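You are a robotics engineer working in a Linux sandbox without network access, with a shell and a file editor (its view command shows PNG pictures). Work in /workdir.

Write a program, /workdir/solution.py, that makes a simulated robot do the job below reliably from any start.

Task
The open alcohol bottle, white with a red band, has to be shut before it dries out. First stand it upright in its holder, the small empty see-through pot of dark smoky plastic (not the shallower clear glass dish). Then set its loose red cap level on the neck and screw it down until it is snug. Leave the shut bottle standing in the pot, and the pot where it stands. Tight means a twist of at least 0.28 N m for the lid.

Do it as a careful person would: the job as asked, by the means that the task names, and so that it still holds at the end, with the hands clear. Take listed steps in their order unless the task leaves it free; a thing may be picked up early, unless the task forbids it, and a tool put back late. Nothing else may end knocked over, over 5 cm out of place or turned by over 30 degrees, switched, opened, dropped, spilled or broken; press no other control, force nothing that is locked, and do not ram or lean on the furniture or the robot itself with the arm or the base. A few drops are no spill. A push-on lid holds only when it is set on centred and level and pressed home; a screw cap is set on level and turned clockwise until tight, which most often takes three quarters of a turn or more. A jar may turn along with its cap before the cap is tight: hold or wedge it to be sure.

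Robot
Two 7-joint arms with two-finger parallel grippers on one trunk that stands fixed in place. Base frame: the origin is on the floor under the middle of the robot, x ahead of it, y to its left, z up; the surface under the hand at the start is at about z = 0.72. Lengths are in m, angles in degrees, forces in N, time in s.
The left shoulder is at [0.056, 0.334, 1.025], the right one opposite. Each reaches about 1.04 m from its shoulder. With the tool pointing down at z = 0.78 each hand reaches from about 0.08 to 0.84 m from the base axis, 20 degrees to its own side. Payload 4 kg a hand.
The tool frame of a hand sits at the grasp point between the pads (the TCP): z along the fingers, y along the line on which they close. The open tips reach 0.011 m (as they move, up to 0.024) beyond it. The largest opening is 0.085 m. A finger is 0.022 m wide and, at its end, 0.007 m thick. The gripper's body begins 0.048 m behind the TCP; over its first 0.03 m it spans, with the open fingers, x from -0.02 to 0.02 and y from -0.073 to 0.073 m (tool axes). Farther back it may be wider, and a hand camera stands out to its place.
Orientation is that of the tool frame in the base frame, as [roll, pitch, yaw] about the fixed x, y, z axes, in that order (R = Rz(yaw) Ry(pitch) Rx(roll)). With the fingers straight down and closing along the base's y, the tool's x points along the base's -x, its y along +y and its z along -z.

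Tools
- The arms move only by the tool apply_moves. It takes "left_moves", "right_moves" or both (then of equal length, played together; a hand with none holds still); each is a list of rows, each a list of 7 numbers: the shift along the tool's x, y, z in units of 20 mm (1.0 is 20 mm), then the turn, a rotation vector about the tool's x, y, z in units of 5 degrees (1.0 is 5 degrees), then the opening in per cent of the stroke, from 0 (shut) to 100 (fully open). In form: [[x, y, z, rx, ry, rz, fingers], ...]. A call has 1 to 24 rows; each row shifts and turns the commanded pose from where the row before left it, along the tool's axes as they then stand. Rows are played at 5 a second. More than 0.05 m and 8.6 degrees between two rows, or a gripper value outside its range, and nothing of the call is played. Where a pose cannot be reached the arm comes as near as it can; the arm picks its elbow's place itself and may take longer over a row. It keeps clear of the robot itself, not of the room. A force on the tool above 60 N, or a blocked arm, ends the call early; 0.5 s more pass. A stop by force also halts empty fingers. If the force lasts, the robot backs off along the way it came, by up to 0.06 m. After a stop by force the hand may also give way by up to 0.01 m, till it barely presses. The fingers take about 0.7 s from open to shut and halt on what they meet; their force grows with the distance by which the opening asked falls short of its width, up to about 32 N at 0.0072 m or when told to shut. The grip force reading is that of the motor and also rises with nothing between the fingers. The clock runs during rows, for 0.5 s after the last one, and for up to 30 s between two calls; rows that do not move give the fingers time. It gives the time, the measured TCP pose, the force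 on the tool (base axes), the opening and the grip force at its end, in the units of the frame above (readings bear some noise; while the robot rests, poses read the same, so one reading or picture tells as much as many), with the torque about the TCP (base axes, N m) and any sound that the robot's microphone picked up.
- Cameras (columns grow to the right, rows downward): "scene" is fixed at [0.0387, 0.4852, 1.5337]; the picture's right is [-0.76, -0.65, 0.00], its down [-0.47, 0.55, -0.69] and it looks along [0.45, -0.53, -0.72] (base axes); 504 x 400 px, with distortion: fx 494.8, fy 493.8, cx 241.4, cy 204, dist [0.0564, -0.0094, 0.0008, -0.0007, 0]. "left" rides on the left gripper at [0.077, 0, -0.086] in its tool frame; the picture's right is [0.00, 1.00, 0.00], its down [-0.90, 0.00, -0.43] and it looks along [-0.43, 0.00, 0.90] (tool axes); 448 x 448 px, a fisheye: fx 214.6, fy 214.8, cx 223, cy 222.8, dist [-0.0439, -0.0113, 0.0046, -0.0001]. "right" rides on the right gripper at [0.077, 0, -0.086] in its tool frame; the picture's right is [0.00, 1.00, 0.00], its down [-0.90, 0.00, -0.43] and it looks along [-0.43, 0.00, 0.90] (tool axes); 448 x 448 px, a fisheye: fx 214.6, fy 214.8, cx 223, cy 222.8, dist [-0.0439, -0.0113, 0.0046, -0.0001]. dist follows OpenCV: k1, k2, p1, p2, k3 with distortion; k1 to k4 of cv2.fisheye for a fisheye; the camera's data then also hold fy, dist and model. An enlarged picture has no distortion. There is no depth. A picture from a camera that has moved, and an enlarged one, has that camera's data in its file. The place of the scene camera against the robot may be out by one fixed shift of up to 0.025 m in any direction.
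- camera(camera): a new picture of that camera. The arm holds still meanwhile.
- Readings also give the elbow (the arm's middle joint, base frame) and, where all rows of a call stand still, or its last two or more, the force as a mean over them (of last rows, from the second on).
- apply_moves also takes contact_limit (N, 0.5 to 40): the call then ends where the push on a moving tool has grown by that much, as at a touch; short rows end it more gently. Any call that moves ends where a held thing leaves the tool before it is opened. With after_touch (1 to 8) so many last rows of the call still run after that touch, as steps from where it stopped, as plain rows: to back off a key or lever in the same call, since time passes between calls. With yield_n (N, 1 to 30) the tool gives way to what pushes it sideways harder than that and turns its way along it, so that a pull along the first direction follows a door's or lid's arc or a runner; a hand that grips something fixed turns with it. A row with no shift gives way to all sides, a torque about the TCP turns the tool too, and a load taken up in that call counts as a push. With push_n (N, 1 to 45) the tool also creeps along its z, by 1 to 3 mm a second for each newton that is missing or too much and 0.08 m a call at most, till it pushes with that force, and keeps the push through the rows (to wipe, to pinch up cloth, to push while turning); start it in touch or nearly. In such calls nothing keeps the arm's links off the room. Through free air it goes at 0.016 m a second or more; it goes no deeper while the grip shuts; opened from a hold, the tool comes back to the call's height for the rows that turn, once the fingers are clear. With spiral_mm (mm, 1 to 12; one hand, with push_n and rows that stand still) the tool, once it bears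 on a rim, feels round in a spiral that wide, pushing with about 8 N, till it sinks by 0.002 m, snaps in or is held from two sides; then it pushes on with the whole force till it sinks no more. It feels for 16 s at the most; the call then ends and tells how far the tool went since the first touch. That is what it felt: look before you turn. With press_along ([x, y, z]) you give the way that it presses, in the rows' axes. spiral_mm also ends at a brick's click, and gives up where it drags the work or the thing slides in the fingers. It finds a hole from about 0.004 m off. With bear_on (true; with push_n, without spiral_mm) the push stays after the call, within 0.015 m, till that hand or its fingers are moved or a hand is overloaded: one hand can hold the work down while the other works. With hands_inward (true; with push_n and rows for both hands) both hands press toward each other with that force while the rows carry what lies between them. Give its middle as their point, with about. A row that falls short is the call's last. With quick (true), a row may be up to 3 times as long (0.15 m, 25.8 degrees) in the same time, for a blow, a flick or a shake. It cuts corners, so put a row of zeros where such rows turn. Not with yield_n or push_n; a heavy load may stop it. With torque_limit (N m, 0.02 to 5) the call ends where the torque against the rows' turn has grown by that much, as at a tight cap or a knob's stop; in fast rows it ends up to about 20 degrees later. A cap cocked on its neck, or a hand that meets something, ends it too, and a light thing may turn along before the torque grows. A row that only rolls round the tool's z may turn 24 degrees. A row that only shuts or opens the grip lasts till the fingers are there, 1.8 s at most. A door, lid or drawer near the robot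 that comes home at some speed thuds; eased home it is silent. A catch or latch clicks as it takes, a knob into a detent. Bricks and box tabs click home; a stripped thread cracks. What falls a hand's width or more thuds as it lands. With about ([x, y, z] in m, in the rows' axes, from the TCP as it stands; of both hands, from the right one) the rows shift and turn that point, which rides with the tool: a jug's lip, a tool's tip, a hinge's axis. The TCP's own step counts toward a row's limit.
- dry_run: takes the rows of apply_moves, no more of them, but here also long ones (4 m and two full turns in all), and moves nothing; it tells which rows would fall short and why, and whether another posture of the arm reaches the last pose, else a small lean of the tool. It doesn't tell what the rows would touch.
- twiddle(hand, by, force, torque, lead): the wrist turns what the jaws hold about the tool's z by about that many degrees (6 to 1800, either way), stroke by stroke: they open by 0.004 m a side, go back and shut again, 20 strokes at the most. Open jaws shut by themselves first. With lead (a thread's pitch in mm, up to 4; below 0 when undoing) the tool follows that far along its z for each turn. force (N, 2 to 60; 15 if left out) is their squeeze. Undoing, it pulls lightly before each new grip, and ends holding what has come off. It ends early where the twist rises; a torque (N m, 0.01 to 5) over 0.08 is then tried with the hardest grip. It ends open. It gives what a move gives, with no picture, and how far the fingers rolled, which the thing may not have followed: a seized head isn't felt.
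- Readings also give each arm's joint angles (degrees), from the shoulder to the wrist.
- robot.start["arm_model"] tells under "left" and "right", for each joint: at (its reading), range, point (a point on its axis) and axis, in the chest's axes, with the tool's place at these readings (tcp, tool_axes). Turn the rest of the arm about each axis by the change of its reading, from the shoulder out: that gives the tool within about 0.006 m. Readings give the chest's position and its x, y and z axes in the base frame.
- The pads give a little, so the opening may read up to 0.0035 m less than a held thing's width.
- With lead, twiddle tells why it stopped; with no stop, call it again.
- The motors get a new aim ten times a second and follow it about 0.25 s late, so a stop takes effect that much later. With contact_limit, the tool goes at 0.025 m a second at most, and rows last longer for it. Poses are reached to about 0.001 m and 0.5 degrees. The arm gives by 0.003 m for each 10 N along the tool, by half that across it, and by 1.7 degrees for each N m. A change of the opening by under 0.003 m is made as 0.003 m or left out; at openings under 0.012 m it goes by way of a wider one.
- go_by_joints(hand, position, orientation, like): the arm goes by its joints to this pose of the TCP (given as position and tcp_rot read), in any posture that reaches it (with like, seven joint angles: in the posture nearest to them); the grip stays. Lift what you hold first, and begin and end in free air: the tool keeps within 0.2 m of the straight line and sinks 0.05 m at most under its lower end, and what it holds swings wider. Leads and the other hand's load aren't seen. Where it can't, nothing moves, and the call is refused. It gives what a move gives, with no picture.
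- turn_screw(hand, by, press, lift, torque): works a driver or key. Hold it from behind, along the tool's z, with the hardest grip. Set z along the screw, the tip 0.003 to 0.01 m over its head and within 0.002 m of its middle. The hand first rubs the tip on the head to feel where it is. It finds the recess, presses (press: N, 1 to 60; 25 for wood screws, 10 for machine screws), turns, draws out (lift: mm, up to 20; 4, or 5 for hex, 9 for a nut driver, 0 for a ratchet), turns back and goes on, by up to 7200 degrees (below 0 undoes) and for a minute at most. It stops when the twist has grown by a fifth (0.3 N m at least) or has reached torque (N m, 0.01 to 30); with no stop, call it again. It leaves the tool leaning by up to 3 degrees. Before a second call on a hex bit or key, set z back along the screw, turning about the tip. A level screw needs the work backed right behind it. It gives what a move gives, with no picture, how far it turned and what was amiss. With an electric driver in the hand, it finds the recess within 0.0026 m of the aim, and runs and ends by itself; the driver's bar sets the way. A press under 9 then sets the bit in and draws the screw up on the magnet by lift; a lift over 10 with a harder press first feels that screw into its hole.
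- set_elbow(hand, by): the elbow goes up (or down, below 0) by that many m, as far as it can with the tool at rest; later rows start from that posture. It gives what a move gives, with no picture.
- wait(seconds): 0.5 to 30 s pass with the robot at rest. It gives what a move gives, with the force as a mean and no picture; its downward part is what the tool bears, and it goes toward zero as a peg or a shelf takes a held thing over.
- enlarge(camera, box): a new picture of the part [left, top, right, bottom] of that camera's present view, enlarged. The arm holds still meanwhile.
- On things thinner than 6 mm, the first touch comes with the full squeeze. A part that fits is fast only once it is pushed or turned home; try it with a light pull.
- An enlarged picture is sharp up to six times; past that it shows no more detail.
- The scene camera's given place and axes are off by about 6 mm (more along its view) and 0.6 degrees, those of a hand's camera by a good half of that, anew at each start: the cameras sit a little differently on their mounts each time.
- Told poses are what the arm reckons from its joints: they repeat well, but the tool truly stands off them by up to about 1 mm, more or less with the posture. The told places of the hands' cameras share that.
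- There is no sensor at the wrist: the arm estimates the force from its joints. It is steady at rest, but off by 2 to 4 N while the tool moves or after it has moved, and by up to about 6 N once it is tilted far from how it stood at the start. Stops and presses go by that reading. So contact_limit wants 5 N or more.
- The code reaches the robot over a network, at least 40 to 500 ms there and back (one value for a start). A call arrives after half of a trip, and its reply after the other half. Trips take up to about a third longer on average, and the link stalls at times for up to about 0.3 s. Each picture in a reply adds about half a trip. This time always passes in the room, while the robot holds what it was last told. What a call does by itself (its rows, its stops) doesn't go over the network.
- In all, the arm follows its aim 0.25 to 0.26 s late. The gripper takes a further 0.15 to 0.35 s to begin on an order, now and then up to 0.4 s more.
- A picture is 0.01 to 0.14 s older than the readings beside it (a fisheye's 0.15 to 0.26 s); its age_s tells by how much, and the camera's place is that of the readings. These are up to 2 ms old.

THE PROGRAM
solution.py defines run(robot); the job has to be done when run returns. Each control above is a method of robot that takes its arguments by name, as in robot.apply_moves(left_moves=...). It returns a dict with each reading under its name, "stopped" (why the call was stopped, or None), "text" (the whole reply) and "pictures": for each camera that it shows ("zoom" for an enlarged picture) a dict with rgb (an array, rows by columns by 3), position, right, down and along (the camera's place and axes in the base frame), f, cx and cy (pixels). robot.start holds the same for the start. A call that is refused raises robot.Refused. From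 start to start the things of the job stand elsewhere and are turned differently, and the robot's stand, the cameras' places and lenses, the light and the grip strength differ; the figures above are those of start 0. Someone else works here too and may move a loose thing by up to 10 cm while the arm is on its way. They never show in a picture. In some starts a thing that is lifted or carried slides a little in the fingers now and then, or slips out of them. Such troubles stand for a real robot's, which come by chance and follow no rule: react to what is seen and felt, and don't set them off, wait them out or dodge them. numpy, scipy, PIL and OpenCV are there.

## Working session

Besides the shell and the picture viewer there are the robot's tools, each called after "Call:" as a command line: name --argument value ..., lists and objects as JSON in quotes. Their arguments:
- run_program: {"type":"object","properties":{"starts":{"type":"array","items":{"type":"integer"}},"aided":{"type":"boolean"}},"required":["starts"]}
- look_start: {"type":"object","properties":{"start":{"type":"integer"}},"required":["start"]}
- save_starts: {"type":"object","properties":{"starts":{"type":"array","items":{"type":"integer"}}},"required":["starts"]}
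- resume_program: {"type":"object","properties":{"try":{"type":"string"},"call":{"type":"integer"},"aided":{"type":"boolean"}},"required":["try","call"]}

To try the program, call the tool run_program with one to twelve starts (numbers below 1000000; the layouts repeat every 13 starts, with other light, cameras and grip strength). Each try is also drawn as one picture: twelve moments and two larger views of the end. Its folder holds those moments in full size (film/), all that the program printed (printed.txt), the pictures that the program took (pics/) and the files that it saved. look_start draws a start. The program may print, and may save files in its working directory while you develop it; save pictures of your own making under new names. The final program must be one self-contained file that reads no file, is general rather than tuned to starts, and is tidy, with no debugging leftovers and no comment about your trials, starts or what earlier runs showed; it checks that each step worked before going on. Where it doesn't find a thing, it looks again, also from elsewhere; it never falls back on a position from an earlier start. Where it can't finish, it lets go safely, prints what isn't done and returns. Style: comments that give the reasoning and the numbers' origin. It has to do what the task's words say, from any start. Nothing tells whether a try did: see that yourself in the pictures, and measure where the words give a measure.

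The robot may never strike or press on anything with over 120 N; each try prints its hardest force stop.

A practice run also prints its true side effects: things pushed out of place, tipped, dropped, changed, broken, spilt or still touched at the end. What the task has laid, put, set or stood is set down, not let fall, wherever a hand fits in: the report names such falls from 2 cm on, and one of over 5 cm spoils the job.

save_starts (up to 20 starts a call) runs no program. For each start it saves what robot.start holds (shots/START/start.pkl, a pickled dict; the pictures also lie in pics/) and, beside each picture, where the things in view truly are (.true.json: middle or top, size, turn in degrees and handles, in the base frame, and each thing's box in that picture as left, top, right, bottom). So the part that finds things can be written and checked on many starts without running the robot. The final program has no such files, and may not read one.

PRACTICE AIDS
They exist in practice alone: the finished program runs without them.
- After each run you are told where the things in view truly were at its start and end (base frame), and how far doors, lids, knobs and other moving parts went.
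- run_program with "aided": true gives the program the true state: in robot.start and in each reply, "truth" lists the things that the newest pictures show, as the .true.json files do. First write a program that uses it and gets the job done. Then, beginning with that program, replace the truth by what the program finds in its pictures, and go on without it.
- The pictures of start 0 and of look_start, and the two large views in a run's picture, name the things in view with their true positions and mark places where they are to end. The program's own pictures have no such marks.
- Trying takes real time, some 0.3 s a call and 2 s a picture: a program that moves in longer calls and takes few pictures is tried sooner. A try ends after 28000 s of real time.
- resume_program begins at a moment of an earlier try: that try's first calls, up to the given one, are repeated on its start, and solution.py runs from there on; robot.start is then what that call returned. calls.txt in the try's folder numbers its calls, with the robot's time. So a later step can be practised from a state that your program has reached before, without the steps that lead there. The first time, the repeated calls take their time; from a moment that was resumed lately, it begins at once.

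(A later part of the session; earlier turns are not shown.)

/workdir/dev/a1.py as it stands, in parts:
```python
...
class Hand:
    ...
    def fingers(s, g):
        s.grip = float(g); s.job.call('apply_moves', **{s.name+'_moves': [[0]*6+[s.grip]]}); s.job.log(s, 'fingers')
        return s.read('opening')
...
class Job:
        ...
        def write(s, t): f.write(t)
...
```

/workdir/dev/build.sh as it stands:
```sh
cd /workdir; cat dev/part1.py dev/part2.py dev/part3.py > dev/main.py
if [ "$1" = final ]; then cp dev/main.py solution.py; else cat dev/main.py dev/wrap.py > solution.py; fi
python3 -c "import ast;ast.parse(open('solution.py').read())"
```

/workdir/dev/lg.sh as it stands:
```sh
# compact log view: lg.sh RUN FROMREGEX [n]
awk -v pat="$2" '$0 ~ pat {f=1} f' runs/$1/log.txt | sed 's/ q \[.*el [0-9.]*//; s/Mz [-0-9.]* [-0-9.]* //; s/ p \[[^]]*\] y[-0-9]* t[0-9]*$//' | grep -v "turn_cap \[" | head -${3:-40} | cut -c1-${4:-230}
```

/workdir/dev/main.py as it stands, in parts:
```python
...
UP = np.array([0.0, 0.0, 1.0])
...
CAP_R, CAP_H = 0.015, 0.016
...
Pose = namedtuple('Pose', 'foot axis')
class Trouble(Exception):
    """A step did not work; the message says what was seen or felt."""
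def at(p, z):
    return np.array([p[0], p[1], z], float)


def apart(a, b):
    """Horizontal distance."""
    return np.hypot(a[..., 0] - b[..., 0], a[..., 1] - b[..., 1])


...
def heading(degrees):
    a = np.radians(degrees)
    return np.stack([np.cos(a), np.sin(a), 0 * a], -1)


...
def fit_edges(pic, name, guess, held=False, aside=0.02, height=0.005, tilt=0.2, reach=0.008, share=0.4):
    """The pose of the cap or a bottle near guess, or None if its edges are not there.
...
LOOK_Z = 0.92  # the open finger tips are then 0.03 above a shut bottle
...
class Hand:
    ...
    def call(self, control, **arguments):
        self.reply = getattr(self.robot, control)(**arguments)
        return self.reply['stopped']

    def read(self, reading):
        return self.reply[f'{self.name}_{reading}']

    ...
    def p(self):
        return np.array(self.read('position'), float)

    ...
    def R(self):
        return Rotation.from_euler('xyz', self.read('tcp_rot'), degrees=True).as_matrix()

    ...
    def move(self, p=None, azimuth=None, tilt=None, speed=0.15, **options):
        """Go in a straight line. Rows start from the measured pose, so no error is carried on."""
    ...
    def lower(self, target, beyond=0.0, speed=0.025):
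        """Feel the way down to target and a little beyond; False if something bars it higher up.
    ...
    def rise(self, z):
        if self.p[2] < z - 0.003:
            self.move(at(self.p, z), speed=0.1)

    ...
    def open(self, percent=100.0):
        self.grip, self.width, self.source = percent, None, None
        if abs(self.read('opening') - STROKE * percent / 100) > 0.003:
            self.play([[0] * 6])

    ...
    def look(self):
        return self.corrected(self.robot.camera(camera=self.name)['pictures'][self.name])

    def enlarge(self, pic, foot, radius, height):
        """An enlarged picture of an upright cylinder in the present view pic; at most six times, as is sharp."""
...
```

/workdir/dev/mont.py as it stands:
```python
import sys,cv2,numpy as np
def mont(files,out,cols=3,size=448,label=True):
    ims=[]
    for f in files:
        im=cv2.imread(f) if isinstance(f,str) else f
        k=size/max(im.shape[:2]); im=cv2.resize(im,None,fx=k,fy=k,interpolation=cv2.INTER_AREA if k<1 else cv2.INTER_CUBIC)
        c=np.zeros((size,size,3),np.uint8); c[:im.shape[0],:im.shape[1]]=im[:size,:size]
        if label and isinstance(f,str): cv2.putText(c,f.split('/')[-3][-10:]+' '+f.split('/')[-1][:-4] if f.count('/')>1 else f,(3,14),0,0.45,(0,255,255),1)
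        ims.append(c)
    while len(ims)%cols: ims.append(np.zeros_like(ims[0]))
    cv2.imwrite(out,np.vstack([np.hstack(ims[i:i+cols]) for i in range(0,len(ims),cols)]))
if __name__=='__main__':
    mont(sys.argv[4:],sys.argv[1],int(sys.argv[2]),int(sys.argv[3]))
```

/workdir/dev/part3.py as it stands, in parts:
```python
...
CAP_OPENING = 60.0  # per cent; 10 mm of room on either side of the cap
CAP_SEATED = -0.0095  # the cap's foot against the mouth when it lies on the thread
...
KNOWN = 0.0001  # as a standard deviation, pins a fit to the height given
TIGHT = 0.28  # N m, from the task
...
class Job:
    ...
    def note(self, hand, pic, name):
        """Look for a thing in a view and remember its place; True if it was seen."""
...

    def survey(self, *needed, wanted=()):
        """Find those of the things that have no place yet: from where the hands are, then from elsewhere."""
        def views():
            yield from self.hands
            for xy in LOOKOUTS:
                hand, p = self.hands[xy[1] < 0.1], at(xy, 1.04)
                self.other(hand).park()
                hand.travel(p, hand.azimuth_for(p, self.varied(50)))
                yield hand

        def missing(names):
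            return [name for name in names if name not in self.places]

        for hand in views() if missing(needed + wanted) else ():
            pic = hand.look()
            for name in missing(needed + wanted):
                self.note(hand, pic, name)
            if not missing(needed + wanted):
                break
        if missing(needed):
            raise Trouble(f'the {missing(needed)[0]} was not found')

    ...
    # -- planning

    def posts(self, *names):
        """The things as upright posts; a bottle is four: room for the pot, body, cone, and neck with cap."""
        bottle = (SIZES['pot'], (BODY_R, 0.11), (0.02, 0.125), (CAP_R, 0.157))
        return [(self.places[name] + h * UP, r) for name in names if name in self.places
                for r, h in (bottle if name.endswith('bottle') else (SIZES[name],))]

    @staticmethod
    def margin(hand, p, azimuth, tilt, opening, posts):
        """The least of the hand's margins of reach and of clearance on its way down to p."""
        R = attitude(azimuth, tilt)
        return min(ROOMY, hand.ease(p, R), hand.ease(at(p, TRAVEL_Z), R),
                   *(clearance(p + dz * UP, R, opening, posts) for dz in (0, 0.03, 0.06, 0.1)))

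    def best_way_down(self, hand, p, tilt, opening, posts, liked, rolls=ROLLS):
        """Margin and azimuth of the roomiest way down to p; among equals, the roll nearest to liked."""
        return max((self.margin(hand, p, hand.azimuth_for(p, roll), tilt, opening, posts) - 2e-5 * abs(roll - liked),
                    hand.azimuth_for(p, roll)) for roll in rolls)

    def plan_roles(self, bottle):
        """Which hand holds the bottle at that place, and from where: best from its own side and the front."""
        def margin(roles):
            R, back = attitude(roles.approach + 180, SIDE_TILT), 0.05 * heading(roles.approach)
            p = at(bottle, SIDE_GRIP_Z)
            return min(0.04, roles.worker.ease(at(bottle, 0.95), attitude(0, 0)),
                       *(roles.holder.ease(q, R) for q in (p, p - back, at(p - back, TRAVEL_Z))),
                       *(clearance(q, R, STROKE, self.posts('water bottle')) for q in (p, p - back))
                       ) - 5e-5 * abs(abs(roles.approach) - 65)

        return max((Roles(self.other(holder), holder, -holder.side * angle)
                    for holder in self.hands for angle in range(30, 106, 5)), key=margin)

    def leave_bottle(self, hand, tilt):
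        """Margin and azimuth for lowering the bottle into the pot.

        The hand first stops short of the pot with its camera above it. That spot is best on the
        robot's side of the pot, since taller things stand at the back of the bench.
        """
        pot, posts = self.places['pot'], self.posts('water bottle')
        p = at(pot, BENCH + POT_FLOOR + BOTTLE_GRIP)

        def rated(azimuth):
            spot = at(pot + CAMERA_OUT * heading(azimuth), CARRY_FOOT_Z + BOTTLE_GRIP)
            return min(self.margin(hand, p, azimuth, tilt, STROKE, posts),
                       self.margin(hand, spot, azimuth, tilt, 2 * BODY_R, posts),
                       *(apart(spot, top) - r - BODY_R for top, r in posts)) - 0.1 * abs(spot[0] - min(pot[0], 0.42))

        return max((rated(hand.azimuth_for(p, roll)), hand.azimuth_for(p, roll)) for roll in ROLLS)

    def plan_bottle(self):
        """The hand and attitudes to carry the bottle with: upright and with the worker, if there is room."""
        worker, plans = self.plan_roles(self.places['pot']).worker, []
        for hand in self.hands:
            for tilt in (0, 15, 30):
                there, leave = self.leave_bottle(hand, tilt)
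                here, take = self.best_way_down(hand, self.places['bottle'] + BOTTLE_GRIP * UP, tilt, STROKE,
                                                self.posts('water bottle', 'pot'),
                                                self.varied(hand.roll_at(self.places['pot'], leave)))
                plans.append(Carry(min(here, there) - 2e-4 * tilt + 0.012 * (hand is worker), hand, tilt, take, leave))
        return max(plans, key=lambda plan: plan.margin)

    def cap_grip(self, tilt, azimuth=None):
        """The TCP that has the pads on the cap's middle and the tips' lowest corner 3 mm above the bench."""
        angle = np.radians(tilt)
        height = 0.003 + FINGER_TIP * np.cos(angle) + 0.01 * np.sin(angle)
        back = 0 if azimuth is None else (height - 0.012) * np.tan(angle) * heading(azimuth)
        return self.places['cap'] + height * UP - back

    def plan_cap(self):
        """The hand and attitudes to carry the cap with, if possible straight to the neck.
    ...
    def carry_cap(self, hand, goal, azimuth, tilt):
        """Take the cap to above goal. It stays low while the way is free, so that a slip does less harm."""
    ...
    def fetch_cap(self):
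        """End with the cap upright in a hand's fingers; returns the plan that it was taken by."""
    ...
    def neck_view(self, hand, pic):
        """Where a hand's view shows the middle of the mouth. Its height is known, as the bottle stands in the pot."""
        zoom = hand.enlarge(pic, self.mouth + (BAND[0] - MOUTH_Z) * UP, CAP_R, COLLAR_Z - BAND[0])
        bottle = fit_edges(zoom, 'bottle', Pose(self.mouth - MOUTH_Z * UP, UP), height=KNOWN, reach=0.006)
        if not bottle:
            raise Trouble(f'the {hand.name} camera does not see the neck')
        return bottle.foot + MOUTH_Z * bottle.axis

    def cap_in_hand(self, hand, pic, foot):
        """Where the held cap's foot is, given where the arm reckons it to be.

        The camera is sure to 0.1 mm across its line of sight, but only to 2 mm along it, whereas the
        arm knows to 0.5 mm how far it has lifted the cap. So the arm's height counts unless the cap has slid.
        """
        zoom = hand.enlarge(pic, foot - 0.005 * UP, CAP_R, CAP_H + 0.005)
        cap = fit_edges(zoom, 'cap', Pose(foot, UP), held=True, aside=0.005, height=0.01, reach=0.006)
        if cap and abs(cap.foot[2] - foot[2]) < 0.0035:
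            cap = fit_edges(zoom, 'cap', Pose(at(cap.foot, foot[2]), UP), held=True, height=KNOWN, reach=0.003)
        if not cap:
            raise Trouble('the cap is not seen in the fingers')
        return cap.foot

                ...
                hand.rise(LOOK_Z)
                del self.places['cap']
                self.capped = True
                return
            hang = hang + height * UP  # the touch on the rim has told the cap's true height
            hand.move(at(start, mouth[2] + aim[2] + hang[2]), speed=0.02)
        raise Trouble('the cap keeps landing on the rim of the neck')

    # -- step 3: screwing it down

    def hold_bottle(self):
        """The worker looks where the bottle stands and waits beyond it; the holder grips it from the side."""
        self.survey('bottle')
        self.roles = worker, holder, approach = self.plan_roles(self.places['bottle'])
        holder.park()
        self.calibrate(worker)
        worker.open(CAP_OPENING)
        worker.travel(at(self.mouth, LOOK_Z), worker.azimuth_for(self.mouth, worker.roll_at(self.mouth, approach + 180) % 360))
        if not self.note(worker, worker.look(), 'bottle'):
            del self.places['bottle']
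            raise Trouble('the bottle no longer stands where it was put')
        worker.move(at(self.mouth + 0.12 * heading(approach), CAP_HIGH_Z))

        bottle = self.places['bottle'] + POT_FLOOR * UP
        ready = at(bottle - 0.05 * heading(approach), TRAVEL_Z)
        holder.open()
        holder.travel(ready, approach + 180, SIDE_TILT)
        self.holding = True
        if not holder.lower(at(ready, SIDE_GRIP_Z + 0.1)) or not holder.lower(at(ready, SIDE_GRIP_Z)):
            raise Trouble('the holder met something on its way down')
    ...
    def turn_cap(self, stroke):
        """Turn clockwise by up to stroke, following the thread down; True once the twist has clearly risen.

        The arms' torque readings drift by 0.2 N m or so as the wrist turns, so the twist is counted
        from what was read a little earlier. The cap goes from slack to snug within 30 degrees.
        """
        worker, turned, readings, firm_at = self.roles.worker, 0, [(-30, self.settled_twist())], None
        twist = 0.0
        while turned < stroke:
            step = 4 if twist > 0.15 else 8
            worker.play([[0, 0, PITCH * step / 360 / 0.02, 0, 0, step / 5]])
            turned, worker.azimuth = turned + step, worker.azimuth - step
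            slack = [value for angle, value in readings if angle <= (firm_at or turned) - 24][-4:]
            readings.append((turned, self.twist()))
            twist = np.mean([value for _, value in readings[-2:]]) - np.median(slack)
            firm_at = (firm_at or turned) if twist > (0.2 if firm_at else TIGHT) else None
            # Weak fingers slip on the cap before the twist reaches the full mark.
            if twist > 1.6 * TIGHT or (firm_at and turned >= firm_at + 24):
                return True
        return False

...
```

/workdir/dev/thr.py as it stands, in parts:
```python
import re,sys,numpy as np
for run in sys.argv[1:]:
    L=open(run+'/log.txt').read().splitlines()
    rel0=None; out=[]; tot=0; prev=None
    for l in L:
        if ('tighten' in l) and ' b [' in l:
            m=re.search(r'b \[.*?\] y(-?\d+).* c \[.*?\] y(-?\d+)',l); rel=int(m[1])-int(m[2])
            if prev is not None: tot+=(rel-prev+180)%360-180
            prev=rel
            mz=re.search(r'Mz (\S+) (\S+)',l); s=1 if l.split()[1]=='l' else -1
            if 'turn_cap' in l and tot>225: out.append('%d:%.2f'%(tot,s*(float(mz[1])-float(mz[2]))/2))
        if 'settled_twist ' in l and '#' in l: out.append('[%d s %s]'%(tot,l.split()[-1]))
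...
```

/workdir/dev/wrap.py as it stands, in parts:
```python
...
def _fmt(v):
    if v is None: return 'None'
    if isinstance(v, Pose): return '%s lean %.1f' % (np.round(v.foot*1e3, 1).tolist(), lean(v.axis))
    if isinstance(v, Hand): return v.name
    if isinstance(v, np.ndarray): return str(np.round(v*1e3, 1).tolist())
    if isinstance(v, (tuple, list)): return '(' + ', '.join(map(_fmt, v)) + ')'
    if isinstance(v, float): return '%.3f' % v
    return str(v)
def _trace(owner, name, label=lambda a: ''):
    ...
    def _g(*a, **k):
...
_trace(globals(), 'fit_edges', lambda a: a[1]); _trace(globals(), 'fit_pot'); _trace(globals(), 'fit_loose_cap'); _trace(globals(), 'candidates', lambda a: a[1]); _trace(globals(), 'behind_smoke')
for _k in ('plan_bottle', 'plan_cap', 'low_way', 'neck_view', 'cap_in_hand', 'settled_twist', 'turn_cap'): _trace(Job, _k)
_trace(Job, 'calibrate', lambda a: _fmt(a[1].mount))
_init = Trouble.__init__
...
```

Call:
run_program --starts '[0,10,5,8,11]' --aided true

```text
start 0: the program ran to its end; ended at 260 s after 178 calls; force stops 0; side effects: none; picture: runs/021_start0/film.png
truly, at the start (base frame, m): alcohol bottle middle [0.335, 0.121, 0.794], turned 101.0 degrees; dark jar top [0.463, 0.009, 0.724], turned -66.0 degrees; lid middle [0.484, -0.165, 0.863], turned -90.0 degrees; distilled water bottle middle [0.484, -0.165, 0.794], turned -90.0 degrees; lid middle [0.42, -0.17, 0.728], turned 90.0 degrees; red parts tray middle [0.499, -0.295, 0.729], turned 90.0 degrees; glass dish middle [0.582, -0.015, 0.737], turned 90.0 degrees; smoky plastic pot middle [0.463, 0.009, 0.745], turned -66.0 degrees; yellow power board middle [0.636, 0.222, 0.753], turned 97.0 degrees; blue tape roll middle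 [0.713, 0.286, 0.735], turned 90.0 degrees; pink knob middle [0.52, 0.55, 0.728], turned 90.0 degrees; scorched short fuse middle [0.608, 0.158, 0.728], turned 97.0 degrees; board scrubbing brush middle [0.552, 0.155, 0.728], turned 90.0 degrees; open tin of tip tinner middle [0.625, 0.54, 0.726], turned 90.0 degrees; blue spare relay middle [0.527, -0.405, 0.732], turned 90.0 degrees; disc thermostat middle [0.474, -0.405, 0.729], turned 90.0 degrees
truly, at the end (base frame, m): alcohol bottle middle [0.464, 0.009, 0.798], turned 79.0 degrees; lid middle [0.464, 0.009, 0.867], turned -176.0 degrees; lid middle [0.484, -0.165, 0.863], turned -90.0 degrees; distilled water bottle middle [0.484, -0.165, 0.794], turned -90.0 degrees; smoky plastic pot middle [0.463, 0.009, 0.745], turned -66.0 degrees; glass dish middle [0.582, -0.015, 0.737], turned 90.0 degrees; board scrubbing brush middle [0.552, 0.155, 0.728], turned 90.0 degrees; cement resistor middle [0.491, -0.532, 0.728], turned 90.0 degrees; grey AA cell middle [0.466, -0.468, 0.731], turned 90.0 degrees; brown ceramic fuse middle [0.518, -0.54, 0.727], turned 90.0 degrees; blue AA cell middle [0.494, -0.468, 0.731], turned 90.0 degrees; white ceramic fuse middle [0.538, -0.54, 0.727], turned 90.0 degrees; grey parts tray middle [0.499, -0.47, 0.729], turned 90.0 degrees; nine volt battery middle [0.531, -0.468, 0.733], turned 90.0 degrees; scorched short fuse middle [0.608, 0.158, 0.728], turned 97.0 degrees; red parts tray middle [0.499, -0.295, 0.729], turned 90.0 degrees
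truly, parts that move: wire clip jaw turns from 0 (shut) to 26 (open) degrees: -0 at the start, -0 to -0 on the way, -0 at the end; temperature dial turns from -120 (shut) to 120 (open) degrees: -120 at the start, -120 to -120 on the way, -120 at the end; sixth board button slides from 0 (shut) to 1 (open) mm: -0 at the start, -0 to -0 on the way, -0 at the end
The cap is tight, at a twist of about 0.48 N m.
Done: the shut bottle stands in its pot.

start 10: the program ran to its end; ended at 290 s after 177 calls; force stops 0; side effects: none; picture: runs/021_start10/film.png
truly, at the start (base frame, m): alcohol bottle middle [0.441, 0.131, 0.794], turned -131.0 degrees; dark jar top [0.412, 0.433, 0.724], turned -28.0 degrees; lid middle [0.549, -0.065, 0.863], turned -90.0 degrees; distilled water bottle middle [0.549, -0.065, 0.794], turned -90.0 degrees; lid middle [0.47, -0.07, 0.728], turned 90.0 degrees; smoky plastic pot middle [0.412, 0.433, 0.745], turned -28.0 degrees; red parts tray middle [0.564, -0.195, 0.729], turned 90.0 degrees; glass dish middle [0.632, 0.085, 0.737], turned 90.0 degrees; disc thermostat middle [0.539, -0.305, 0.729], turned 90.0 degrees; pink knob middle [0.57, 0.65, 0.728], turned 90.0 degrees
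truly, at the end (base frame, m): alcohol bottle middle [0.412, 0.435, 0.798], turned -89.0 degrees; dark jar top [0.412, 0.434, 0.724], turned -29.0 degrees; lid middle [0.412, 0.435, 0.867], turned -125.0 degrees; smoky plastic pot middle [0.412, 0.434, 0.745], turned -29.0 degrees; board scrubbing brush middle [0.602, 0.255, 0.728], turned 90.0 degrees; yellow power board middle [0.686, 0.322, 0.753], turned 97.0 degrees; scorched short fuse middle [0.658, 0.258, 0.728], turned 97.0 degrees; rectifier diode middle [0.528, -0.432, 0.726], turned 90.0 degrees; cement resistor middle [0.556, -0.432, 0.728], turned 90.0 degrees; pink knob middle [0.57, 0.65, 0.728], turned 90.0 degrees; brown ceramic fuse middle [0.583, -0.44, 0.727], turned 90.0 degrees; grey AA cell middle [0.531, -0.368, 0.731], turned 90.0 degrees; blue tape roll middle [0.763, 0.386, 0.735], turned 90.0 degrees; white ceramic fuse middle [0.603, -0.44, 0.727], turned 90.0 degrees; blue AA cell middle [0.559, -0.368, 0.731], turned 90.0 degrees; pink knob middle [0.57, 0.69, 0.728], turned 90.0 degrees
truly, parts that move: wire clip jaw turns from 0 (shut) to 26 (open) degrees: -0 at the start, -0 to -0 on the way, -0 at the end; temperature dial turns from -120 (shut) to 120 (open) degrees: -120 at the start, -120 to -120 on the way, -120 at the end; soldering station switch turns from -11 (shut) to 11 (open) degrees: -11 at the start, -11 to -11 on the way, -11 at the end
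The cap is tight, at a twist of about 0.43 N m.
Done: the shut bottle stands in its pot.

start 5: the program ran to its end; ended at 291 s after 190 calls; force stops 0; side effects: none; picture: runs/021_start5/film.png
truly, at the start (base frame, m): alcohol bottle middle [0.383, -0.092, 0.794], turned -144.0 degrees; dark jar top [0.476, 0.381, 0.724], turned 80.0 degrees; lid middle [0.598, -0.115, 0.863], turned -90.0 degrees; board scrubbing brush middle [0.602, 0.205, 0.728], turned 90.0 degrees; glass dish middle [0.632, 0.035, 0.737], turned 90.0 degrees; yellow power board middle [0.686, 0.272, 0.753], turned 96.0 degrees; smoky plastic pot middle [0.476, 0.381, 0.745], turned 80.0 degrees; distilled water bottle middle [0.598, -0.115, 0.794], turned -90.0 degrees; lid middle [0.47, -0.12, 0.728], turned 90.0 degrees; wire clip jaw middle [0.772, 0.085, 0.726], turned to -0.0 degrees (shut 0.0, open 26.0); flux paste box middle [0.794, 0.201, 0.735], turned 138.0 degrees; blue tape roll middle [0.764, 0.336, 0.735], turned 90.0 degrees; red parts tray middle [0.613, -0.245, 0.729], turned 90.0 degrees; disc thermostat middle [0.588, -0.355, 0.729], turned 90.0 degrees; dusting brush middle [0.859, 0.285, 0.793], turned -107.0 degrees; blue spare relay middle [0.64, -0.355, 0.732], turned 90.0 degrees
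truly, at the end (base frame, m): alcohol bottle middle [0.474, 0.384, 0.798], turned -84.0 degrees; lid middle [0.474, 0.384, 0.867], turned 180.0 degrees; smoky plastic pot middle [0.475, 0.382, 0.745], turned 81.0 degrees; yellow power board middle [0.686, 0.272, 0.753], turned 96.0 degrees; pink knob middle [0.57, 0.6, 0.728], turned 90.0 degrees; board scrubbing brush middle [0.602, 0.205, 0.728], turned 90.0 degrees; scorched short fuse middle [0.658, 0.208, 0.728], turned 96.0 degrees; blue tape roll middle [0.764, 0.336, 0.735], turned 90.0 degrees; open tin of tip tinner middle [0.675, 0.59, 0.726], turned 90.0 degrees; pink knob middle [0.57, 0.64, 0.728], turned 90.0 degrees; cellulose tip sponge middle [0.76, 0.545, 0.731]; steel sponge dish middle [0.76, 0.545, 0.728], turned 90.0 degrees; soldering iron middle [0.722, 0.655, 0.765], turned -180.0 degrees; dusting brush middle [0.859, 0.285, 0.793], turned -107.0 degrees; iron stand middle [0.715, 0.655, 0.752], turned 90.0 degrees; rectifier diode middle [0.577, -0.482, 0.726], turned 90.0 degrees
truly, parts that move: wire clip jaw turns from 0 (shut) to 26 (open) degrees: -0 at the start, -0 to -0 on the way, -0 at the end; temperature dial turns from -120 (shut) to 120 (open) degrees: -120 at the start, -120 to -120 on the way, -120 at the end; soldering station switch turns from -11 (shut) to 11 (open) degrees: -11 at the start, -11 to -11 on the way, -11 at the end
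Setback: what the left hand held has slipped out of its grip.
The cap is tight, at a twist of about 0.56 N m.
Done: the shut bottle stands in its pot.

start 8: the program ran to its end; ended at 267 s after 184 calls; force stops 0; side effects: none; picture: runs/021_start8/film.png
truly, at the start (base frame, m): alcohol bottle middle [0.425, 0.073, 0.794], turned -160.0 degrees; dark jar top [0.321, 0.132, 0.724], turned 53.0 degrees; lid middle [0.471, -0.065, 0.863], turned -90.0 degrees; distilled water bottle middle [0.471, -0.065, 0.794], turned -90.0 degrees; lid middle [0.37, -0.07, 0.728], turned 90.0 degrees; red parts tray middle [0.486, -0.195, 0.729], turned 90.0 degrees; disc thermostat middle [0.461, -0.305, 0.729], turned 90.0 degrees; new short pink fuse middle [0.486, -0.305, 0.727], turned 90.0 degrees; blue spare relay middle [0.513, -0.305, 0.732], turned 90.0 degrees; yellow power board middle [0.586, 0.322, 0.753], turned 96.0 degrees; board scrubbing brush middle [0.502, 0.255, 0.728], turned 90.0 degrees; scorched short fuse middle [0.558, 0.258, 0.728], turned 96.0 degrees; glass dish middle [0.532, 0.085, 0.737], turned 90.0 degrees; grey AA cell middle [0.453, -0.368, 0.731], turned 90.0 degrees; blue AA cell middle [0.481, -0.368, 0.731], turned 90.0 degrees; nine volt battery middle [0.518, -0.368, 0.733], turned 90.0 degrees
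truly, at the end (base frame, m): alcohol bottle middle [0.319, 0.13, 0.798], turned -147.0 degrees; lid middle [0.319, 0.13, 0.867], turned -171.0 degrees; smoky plastic pot middle [0.321, 0.131, 0.745], turned 53.0 degrees; lid middle [0.471, -0.065, 0.863], turned -90.0 degrees; distilled water bottle middle [0.471, -0.065, 0.794], turned -90.0 degrees; glass dish middle [0.532, 0.085, 0.737], turned 90.0 degrees; cement resistor middle [0.478, -0.432, 0.728], turned 90.0 degrees; board scrubbing brush middle [0.502, 0.255, 0.728], turned 90.0 degrees; brown ceramic fuse middle [0.505, -0.44, 0.727], turned 90.0 degrees; white ceramic fuse middle [0.525, -0.44, 0.727], turned 90.0 degrees; grey AA cell middle [0.453, -0.368, 0.731], turned 90.0 degrees; blue AA cell middle [0.481, -0.368, 0.731], turned 90.0 degrees; grey parts tray middle [0.486, -0.37, 0.729], turned 90.0 degrees; nine volt battery middle [0.518, -0.368, 0.733], turned 90.0 degrees; scorched short fuse middle [0.558, 0.258, 0.728], turned 96.0 degrees; disc thermostat middle [0.461, -0.305, 0.729], turned 90.0 degrees
truly, parts that move: wire clip jaw turns from 0 (shut) to 26 (open) degrees: -0 at the start, -0 to -0 on the way, -0 at the end; temperature dial turns from -120 (shut) to 120 (open) degrees: -120 at the start, -120 to -120 on the way, -120 at the end
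The cap is tight, at a twist of about 0.58 N m.
Done: the shut bottle stands in its pot.

start 11: the program ran to its end; ended at 247 s after 198 calls; force stops 0; side effects: none; picture: runs/021_start11/film.png
truly, at the start (base frame, m): alcohol bottle middle [0.587, 0.005, 0.794], turned -170.0 degrees; dark jar top [0.408, 0.079, 0.724], turned 167.0 degrees; lid middle [0.635, -0.094, 0.863], turned -90.0 degrees; distilled water bottle middle [0.635, -0.094, 0.794], turned -90.0 degrees; smoky plastic pot middle [0.408, 0.079, 0.745], turned 167.0 degrees; lid middle [0.47, -0.07, 0.728], turned 90.0 degrees; red parts tray middle [0.65, -0.224, 0.729], turned 90.0 degrees; disc thermostat middle [0.625, -0.334, 0.729], turned 90.0 degrees; grey AA cell middle [0.617, -0.397, 0.731], turned 90.0 degrees; blue spare relay middle [0.678, -0.334, 0.732], turned 90.0 degrees; blue AA cell middle [0.645, -0.397, 0.731], turned 90.0 degrees; grey parts tray middle [0.65, -0.399, 0.729], turned 90.0 degrees; nine volt battery middle [0.682, -0.397, 0.733], turned 90.0 degrees; board scrubbing brush middle [0.602, 0.255, 0.728], turned 90.0 degrees; glass dish middle [0.632, 0.085, 0.737], turned 90.0 degrees; cement resistor middle [0.642, -0.461, 0.728], turned 90.0 degrees
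truly, at the end (base frame, m): alcohol bottle middle [0.409, 0.081, 0.798], turned 140.0 degrees; lid middle [0.409, 0.081, 0.867], turned -178.0 degrees; smoky plastic pot middle [0.408, 0.079, 0.745], turned 167.0 degrees; lid middle [0.635, -0.094, 0.863], turned -90.0 degrees; distilled water bottle middle [0.635, -0.094, 0.794], turned -90.0 degrees; glass dish middle [0.632, 0.085, 0.737], turned 90.0 degrees; board scrubbing brush middle [0.602, 0.255, 0.728], turned 90.0 degrees; rectifier diode middle [0.614, -0.461, 0.726], turned 90.0 degrees; cement resistor middle [0.642, -0.461, 0.728], turned 90.0 degrees; grey AA cell middle [0.617, -0.397, 0.731], turned 90.0 degrees; scorched short fuse middle [0.658, 0.258, 0.728], turned 97.0 degrees
truly, parts that move: wire clip jaw turns from 0 (shut) to 26 (open) degrees: -0 at the start, -0 to -0 on the way, -0 at the end; range dial turns from 0 (shut) to 150 (open) degrees: -0 at the start, -0 to -0 on the way, -0 at the end
The cap is tight, at a twist of about 0.62 N m.
Done: the shut bottle stands in its pot.
```

```bash
cd /workdir; python3 dev/thr.py runs/021_start*; cat > dev/seat.py <<'E'
import re,sys,numpy as np,ast
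def vec(l): return np.array(ast.literal_eval(re.search(r'\[[^]]*\]',l)[0]))
for run in sys.argv[1:]:
    L=open(run+'/log.txt').read().splitlines(); out=[]
    for i,l in enumerate(L):
        if '# neck_view' in l: m=vec(l)
        if '# cap_in_hand' in l:
            free=[vec(x) for x in L[i-2:i] if 'fit_edges cap' in x and 'None' not in x]
            out.append('(%.1f %.1f %.1f|%.1f)'%(*(vec(l)-m),free[0][2]-vec(l)[2]))
        if 'set_cap>lower' in l:
            t=re.search(r'b (\[.*?\]).* c (\[.*?\])',l); b,c=(np.array(eval(x)) for x in t.groups())
            out.append('LOWER '+str(np.round((c-b)*1e3-[0,0,82]).astype(int).tolist()))
        if 'TROUBLE' in l: out.append(l.split('TROUBLE')[1][:40]+' @'+L[i-1][7:75])
    print(run[5:],*out)
E
python3 dev/seat.py runs/021_start*; python3 dev/mont.py view/a.png 2 640 runs/021_start0/film/{05,06,07,08}*.png
```

```text
021_start0 [0 s -0.068] 228:0.12 237:0.08 243:0.11 251:0.33 255:0.45 259:0.44 263:0.57 [263 s 0.575] [263 s 0.098] END 263
021_start10 [0 s -0.228] 232:-0.23 240:-0.20 248:-0.07 256:0.13 259:0.15 261:0.20 264:0.21 268:0.29 [268 s 0.253] [267 s -0.178] END 267
021_start11 [0 s -0.240] 232:0.01 240:-0.11 248:0.10 255:0.18 258:0.24 262:0.36 266:0.35 [266 s 0.353] [265 s -0.270] END 265
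021_start5 [0 s -0.160] 231:-0.06 239:-0.11 247:0.01 255:0.27 259:0.34 262:0.42 [262 s 0.405] [261 s -0.153] END 261
021_start8 [0 s 0.233] 232:0.08 240:0.15 248:0.27 254:0.44 258:0.49 262:0.59 266:0.73 [266 s 0.708] [266 s 0.130] END 266
021_start0 (1.9 1.4 24.5|-0.2) (0.1 0.1 4.9|-0.2) LOWER [0, 0, -10]
021_start10 (1.2 -1.3 25.2|-1.4) (0.1 0.0 4.6|-1.3) LOWER [-1, -1, -10]
021_start11 (-3.3 -2.7 25.8|3.0) (0.2 0.6 4.8|2.8) (-0.3 -0.5 4.6|3.2) (0.1 -0.6 5.8|2.9) (0.0 0.6 4.7|3.0) (0.1 0.5 4.7|3.1) LOWER [3, 2, 0] LOWER [3, 2, 0] (2.4 0.0 4.7|-1.7) (-0.4 0.0 5.0|-1.9) LOWER [-1, 0, -10]
021_start5  ('what the left hand held has slipped o @l set_cap>carry_cap>rise>move [0.4677, -0.1185, 0.7866] yaw -48.2 F  (0.8 1.0 25.6|-1.0) (0.0 0.3 5.4|-1.2) LOWER [0, -1, -10]
021_start8 (1.2 -0.1 25.5|-1.9) (-0.8 1.1 5.2|-2.1) (0.3 -0.6 5.1|-2.3) (0.2 -0.7 5.1|-2.3) (-0.6 0.7 5.0|-2.1) (-0.6 0.6 5.0|-1.9) LOWER [0, 0, -10]
```

View /workdir/runs/021_start11/film.png

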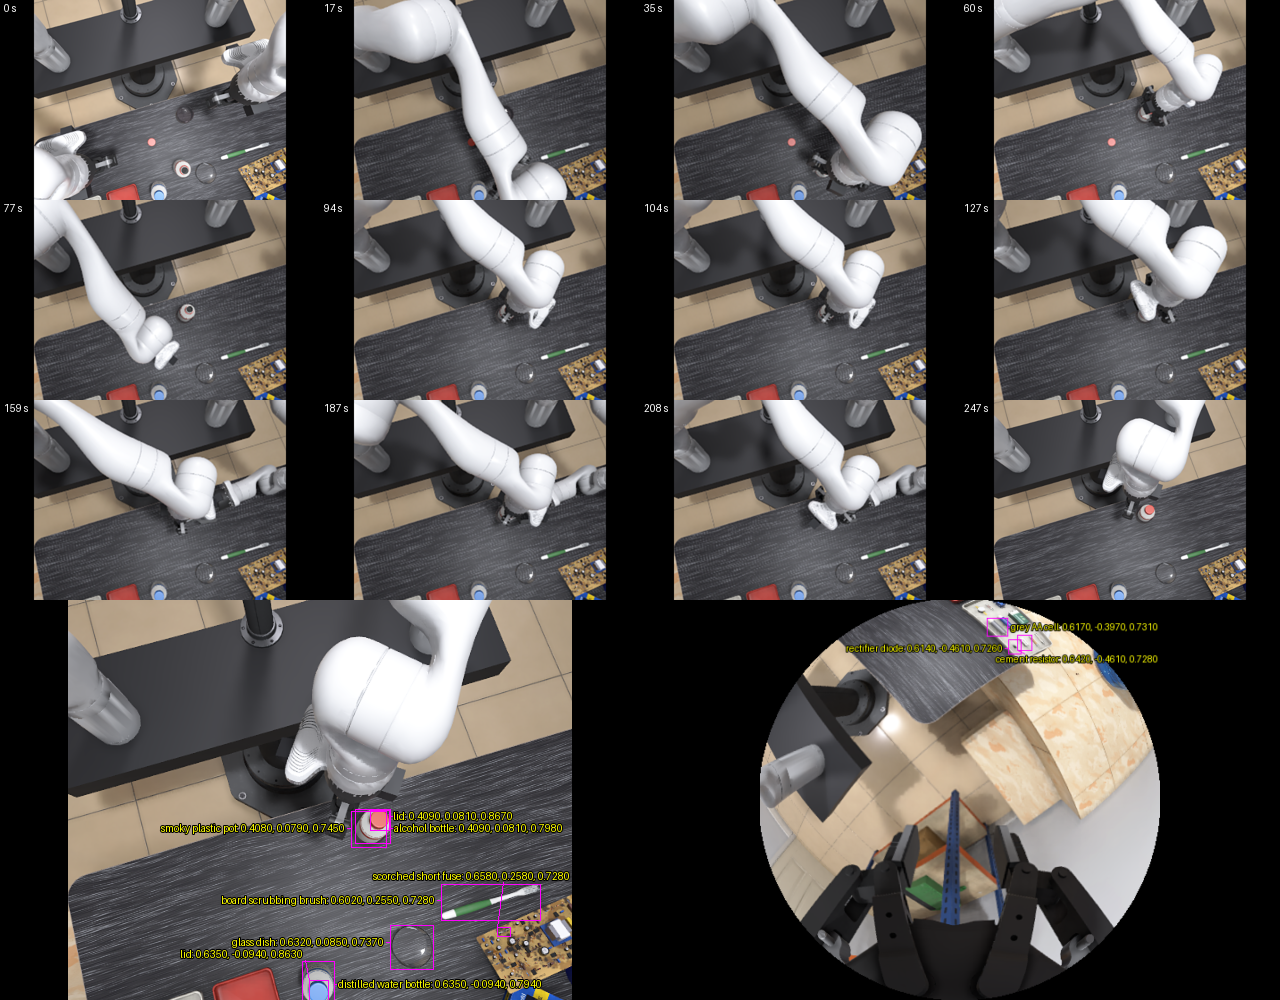

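```bash
cd /workdir && grep "set_cap" runs/021_start8/log.txt | tail -12 | cut -c1-120; grep "set_cap" runs/021_start11/log.txt | tail -22 | sed 's/ q \[.*el [0-9.]*//; s/Mz [-0-9.]* [-0-9.]* //; s/ p \[[^]]*\] y[-0-9]* t[0-9]*$//; s/stopped in.*as  *w*//' | cut -c1-220
```

```text
  90.6 r set_cap>carry_cap>move [0.3428, 0.0396, 0.7853] yaw 58.2 F [-0.7, -0.7, 0.6] Mz -0.15 0.11 op 0.0296 25.5 q [48
  92.9 r set_cap>carry_cap>rise>move [0.3432, 0.0398, 0.9262] yaw 58.2 F [0.8, 0.4, 0.7] Mz -0.15 -0.1 op 0.0296 26.3 q 
  94.8 r set_cap>carry_cap>move [0.3217, 0.1311, 0.9242] yaw 60.9 F [-0.3, -0.9, 0.7] Mz -0.15 0.18 op 0.0296 25.7 q [55
  99.7 r set_cap>move [0.3201, 0.1316, 0.9036] yaw 60.9 F [2.1, 0.3, 2.3] Mz -0.15 0.17 op 0.0296 25.5 q [55, 37, -9, 81
 103.1 r set_cap>move [0.3209, 0.1302, 0.904] yaw 60.9 F [0.9, 0.9, 3.7] Mz -0.15 0.07 op 0.0296 25.5 q [55, 37, -9, 81,
 106.5 r set_cap>move [0.3208, 0.1303, 0.904] yaw 60.9 F [0.8, 0.8, 3.9] Mz -0.16 0.09 op 0.0296 25.5 q [55, 37, -9, 81,
 109.8 r set_cap>move [0.3202, 0.1315, 0.9039] yaw 60.9 F [0.7, 0.9, 2.7] Mz -0.16 0.14 op 0.0296 25.8 q [55, 37, -9, 81
 113.2 r set_cap>move [0.3203, 0.1314, 0.9039] yaw 60.9 F [0.3, 1.0, 2.8] Mz -0.16 0.14 op 0.0296 26.2 q [55, 37, -9, 81
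 116.6 r set_cap>move [0.3218, 0.1307, 0.9039] yaw 60.9 F [-0.1, 1.4, 1.3] Mz -0.16 0.11 op 0.0296 25.7 q [55, 37, -9, 8
 119.7 r set_cap>lower>move [0.3211, 0.1302, 0.8887] yaw 60.9 F [0.8, 0.6, 1.7] Mz -0.16 0.31 op 0.0296 25.5 q [55, 38, 
 121.2 r set_cap>open [0.3211, 0.1303, 0.8887] yaw 60.9 F [0.6, 0.9, 1.1] Mz -0.17 0.3 op 0.0517 0.0 q [55, 38, -9, 82, 
 122.4 r set_cap>rise>move [0.3216, 0.1303, 0.9199] yaw 60.9 F [0.8, 0.2, -1.0] Mz -0.16 -0.06 op 0.0517 0.0 q [55, 36, 
  73.2 r set_cap>fetch_cap>reach_for>travel>move [0.4706, -0.0701, 0.9201] yaw 32.8 F [1.0, -0.6, 0.3] op 0.0512 0.1   b [0.408, 0.081, 0.798] y140 t0 c [0.47, -0.07, 0.728] y90 t0
  74.0 r set_cap>fetch_cap>reach_for>move [0.4706, -0.0701, 0.9201] yaw 32.8 F [0.9, -0.8, 0.1] op 0.0512 0.1   b [0.408, 0.081, 0.798] y140 t0 c [0.47, -0.07, 0.728] y90 t0
  76.6 r set_cap>fetch_cap>reach_for>move [0.4707, -0.0712, 0.8088] yaw 32.8 F [2.2, 0.0, 1.0] op 0.0512 0.1   b [0.408, 0.081, 0.798] y140 t0 c [0.47, -0.07, 0.728] y90 t0
  80.3 r set_cap>fetch_cap>take>lower>move [0.4721, -0.0703, 0.7469] yaw 32.8 F [1.9, -1.2, 1.4] op 0.0512 0.0   b [0.408, 0.081, 0.798] y140 t0 c [0.47, -0.07, 0.728] y90 t0
  82.1 r set_cap>fetch_cap>take>shut_on [0.4721, -0.0703, 0.7473] yaw 32.8 F [1.9, -1.0, 1.4] op 0.0291 29.4   b [0.408, 0.081, 0.798] y140 t0 c [0.47, -0.071, 0.728] y90 t0
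  83.1 r set_cap>carry_cap>rise>move [0.4716, -0.0709, 0.7864] yaw 32.8 F [1.7, 0.3, 1.1] op 0.0291 29.7   b [0.408, 0.081, 0.798] y140 t0 c [0.47, -0.071, 0.767] y90 t0
  84.6 r set_cap>carry_cap>move [0.451, -0.0219, 0.7856] yaw 32.8 F [1.9, 0.2, 1.2] op 0.0291 29.7   b [0.408, 0.081, 0.798] y140 t0 c [0.449, -0.022, 0.766] y90 t0
  86.7 r set_cap>carry_cap>rise>move [0.4504, -0.0218, 0.9247] yaw 32.8 F [1.3, 0.3, 0.1] op 0.0291 29.9   b [0.408, 0.081, 0.798] y140 t0 c [0.449, -0.022, 0.905] y90 t0
  88.7 r set_cap>carry_cap>move [0.4083, 0.0802, 0.9251] yaw 35.0 F [2.6, 0.3, 0.4] op 0.0291 29.7   b [0.408, 0.081, 0.798] y140 t0 c [0.407, 0.08, 0.911] y87 t1
  92.3 r set_cap>move [0.412, 0.0834, 0.9037] yaw 35.0 F [1.9, -0.3, 0.8] op 0.0291 29.8   b [0.408, 0.081, 0.798] y140 t0 c [0.411, 0.083, 0.889] y87 t1
  94.9 r set_cap>move [0.4116, 0.0824, 0.9039] yaw 35.0 F [2.0, 0.0, 0.7] op 0.0291 29.7   b [0.408, 0.081, 0.798] y140 t0 c [0.41, 0.082, 0.889] y87 t1
  97.5 r set_cap>move [0.4116, 0.0835, 0.9053] yaw 35.0 F [2.2, 0.4, 0.5] op 0.0291 29.8   b [0.408, 0.081, 0.798] y140 t0 c [0.411, 0.083, 0.891] y87 t1
 100.0 r set_cap>move [0.4118, 0.0835, 0.9039] yaw 35.0 F [2.1, 0.4, 0.8] op 0.0291 30.1   b [0.408, 0.081, 0.798] y140 t0 c [0.411, 0.083, 0.889] y87 t1
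 102.5 r set_cap>move [0.4118, 0.0835, 0.904] yaw 35.0 F [2.0, 0.4, 0.7] op 0.0291 30.3   b [0.408, 0.081, 0.798] y140 t0 c [0.411, 0.083, 0.889] y87 t1
 105.1 r set_cap>move [0.4115, 0.0822, 0.9041] yaw 35.0 F [1.9, 0.3, 0.7] op 0.0291 29.3   b [0.408, 0.081, 0.798] y140 t0 c [0.41, 0.082, 0.89] y87 t1
 107.5 r set_cap>lower>move [0.412, 0.0832, 0.8947] yaw 35.0 F [2.1, -0.1, 1.6] op 0.0291 30.1 STOP b [0.408, 0.081, 0.798] y140 t0 c [0.411, 0.083, 0.88] y87 t1
 108.9 r set_cap>lower>move [0.412, 0.0832, 0.8947] yaw 35.0 F [2.3, 0.2, 1.5] op 0.0291 29.6 STOP b [0.408, 0.081, 0.798] y140 t0 c [0.411, 0.083, 0.88] y87 t1
 110.0 r set_cap>move [0.4113, 0.0819, 0.8995] yaw 35.0 F [2.5, -0.6, 0.6] op 0.0291 30.1   b [0.408, 0.081, 0.798] y140 t0 c [0.41, 0.081, 0.885] y87 t1
 112.5 r set_cap>move [0.4089, 0.0816, 0.8998] yaw 35.0 F [3.2, -0.3, 0.4] op 0.0291 29.2   b [0.408, 0.081, 0.798] y140 t0 c [0.408, 0.081, 0.885] y87 t1
 117.1 r set_cap>lower>move [0.4096, 0.0817, 0.885] yaw 35.0 F [1.3, -0.2, 0.7] op 0.0291 30.2 STOP b [0.409, 0.081, 0.798] y140 t1 c [0.408, 0.081, 0.87] y87 t1
 118.3 r set_cap>open [0.4096, 0.0816, 0.8849] yaw 35.0 F [1.3, -0.1, 0.3] op 0.0512 0.1   b [0.41, 0.081, 0.798] y140 t0 c [0.41, 0.081, 0.87] y87 t0
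 119.4 r set_cap>rise>move [0.4093, 0.0814, 0.9203] yaw 35.0 F [1.4, 0.0, -0.9] op 0.0512 0.0   b [0.41, 0.081, 0.798] y140 t0 c [0.41, 0.081, 0.87] y87 t0
```

```bash
cd /workdir && python3 - <<'E'
s=open('dev/part3.py').read()
def between(a,b): return s[s.index(a):s.index(b)]
s=s.replace(between("    def cap_in_hand(self","    # -- step 3"),'''    @staticmethod
    def cap_in_hand(hand, pic, foot, bias=None):
        """Where the held cap's foot is, given where the arm reckons it to be; and the bias of its seen height.

        The camera is sure to 0.1 mm across its line of sight, but off by up to 2 mm along it. That
        bias is learnt, when none is given, from a cap whose height is known. The arm's reckoning of
        the height is better still, so it counts unless the cap is seen to have slid in the fingers.
        """
        zoom = hand.enlarge(pic, foot - 0.005 * UP, CAP_R, CAP_H + 0.005)
        cap = fit_edges(zoom, 'cap', Pose(foot, UP), held=True, aside=0.005, height=0.01, reach=0.006)
        if cap:
            bias = cap.foot[2] - foot[2] if bias is None else bias
            height = foot[2] if abs(cap.foot[2] - bias - foot[2]) < 0.0015 else cap.foot[2] - bias
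            cap = fit_edges(zoom, 'cap', Pose(at(cap.foot, height), UP), held=True, height=KNOWN, reach=0.003)
        if not cap:
            raise Trouble('the cap is not seen in the fingers')
        return cap.foot, bias

    def set_cap(self):
        self.survey('bottle')
        carry = self.fetch_cap()
        hand = carry.hand
        cap, bias = self.cap_in_hand(hand, hand.look(), self.places['cap'])
        hang = hand.R.T @ (hand.p - cap)
        self.carry_cap(hand, self.mouth, carry.leave, carry.tilt)
        hang = hand.R @ hang  # from the cap's foot to the TCP
        self.confirm_bottle(hand)

        # The cap passes the rim only within about 1 mm. If it lands on the rim although it looked
        # centred, the aim is shifted a little along the camera's line of sight, the least sure axis.
        for nudge in (0, 0, 0.0008, -0.0008, 0.0016, -0.0016):
            aim = 0.005 * UP + nudge * heading(hand.azimuth)
            for tolerance in (0.0005, 0.0005, 0.0007, 0.0007, 0.001):  # the arm makes fine moves only roughly
                hand.call('wait', seconds=0.5)  # pictures are up to 0.26 s old
                pic = hand.look()
                # Cap and neck are fitted in the same view, so that the camera's own errors cancel.
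                mouth = self.neck_view(hand, pic)
                cap, bias = self.cap_in_hand(hand, pic, hand.p - hang, bias)
                hang = hand.p - cap
                if apart(cap, mouth + aim) < tolerance and cap[2] < mouth[2] + aim[2] + 0.002:
                    break
                hand.move(mouth + aim + hang, speed=0.03)
            hand.lower(mouth + at(aim, CAP_SEATED) + hang, beyond=0.005, speed=0.01)
            height = hand.p[2] - hang[2] - mouth[2]
            if height < CAP_SEATED / 2:  # only a cap on the thread is let go; off the rim it would fall
                hand.open(CAP_OPENING)
                hand.rise(LOOK_Z)
                del self.places['cap']
                self.capped = True
                return
            hang, bias = hang + height * UP, None  # the touch on the rim has told the cap's true height
            hand.move(hand.p + aim[2] * UP, speed=0.02)
        raise Trouble('the cap keeps landing on the rim of the neck')

''')
s=s.replace('''        if not self.note(worker, worker.look(), 'bottle'):
            del self.places['bottle']
            raise Trouble('the bottle no longer stands where it was put')
''','''        self.confirm_bottle(worker)
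''')
s=s.replace('''    def survey(self,''','''    def confirm_bottle(self, hand):
        """Take the bottle's place anew from a hand that has arrived above it."""
        if not self.note(hand, hand.look(), 'bottle'):
            del self.places['bottle']
            raise Trouble('the bottle no longer stands where it was put')

    def survey(self,''')
s=s.replace("if twist > 1.6 * TIGHT or (firm_at and turned >= firm_at + 24):","if twist > 2.1 * TIGHT or (firm_at and turned >= firm_at + 16):")
open('dev/part3.py','w').write(s)
w=open('dev/wrap.py').read()
w=w.replace("'cap_in_hand', ","").replace("_trace(Job, 'calibrate'","_trace(Job, 'cap_in_hand'); Job.cap_in_hand = staticmethod(Job.cap_in_hand)\n_trace(Job, 'calibrate'").replace("if isinstance(v, float): return '%.3f' % v","if isinstance(v, float): return '%.4f' % v")
open('dev/wrap.py','w').write(w)
t=open('dev/seat.py').read()
t=t.replace("out.append('(%.1f %.1f %.1f|%.1f)'%(*(vec(l)-m),free[0][2]-vec(l)[2]))","out.append('(%.1f %.1f %.1f|%.1f)'%(*(vec(l)-m),free[0][2]-vec(l)[2]) if 'neck_view' in L[i-3] else 'PICK %.1f'%(free[0][2]-vec(l)[2]))")
open('dev/seat.py','w').write(t)
E
sh dev/build.sh; rm -rf runs/010* runs/014* runs/016* runs/017*
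```

```text
(no output)
```

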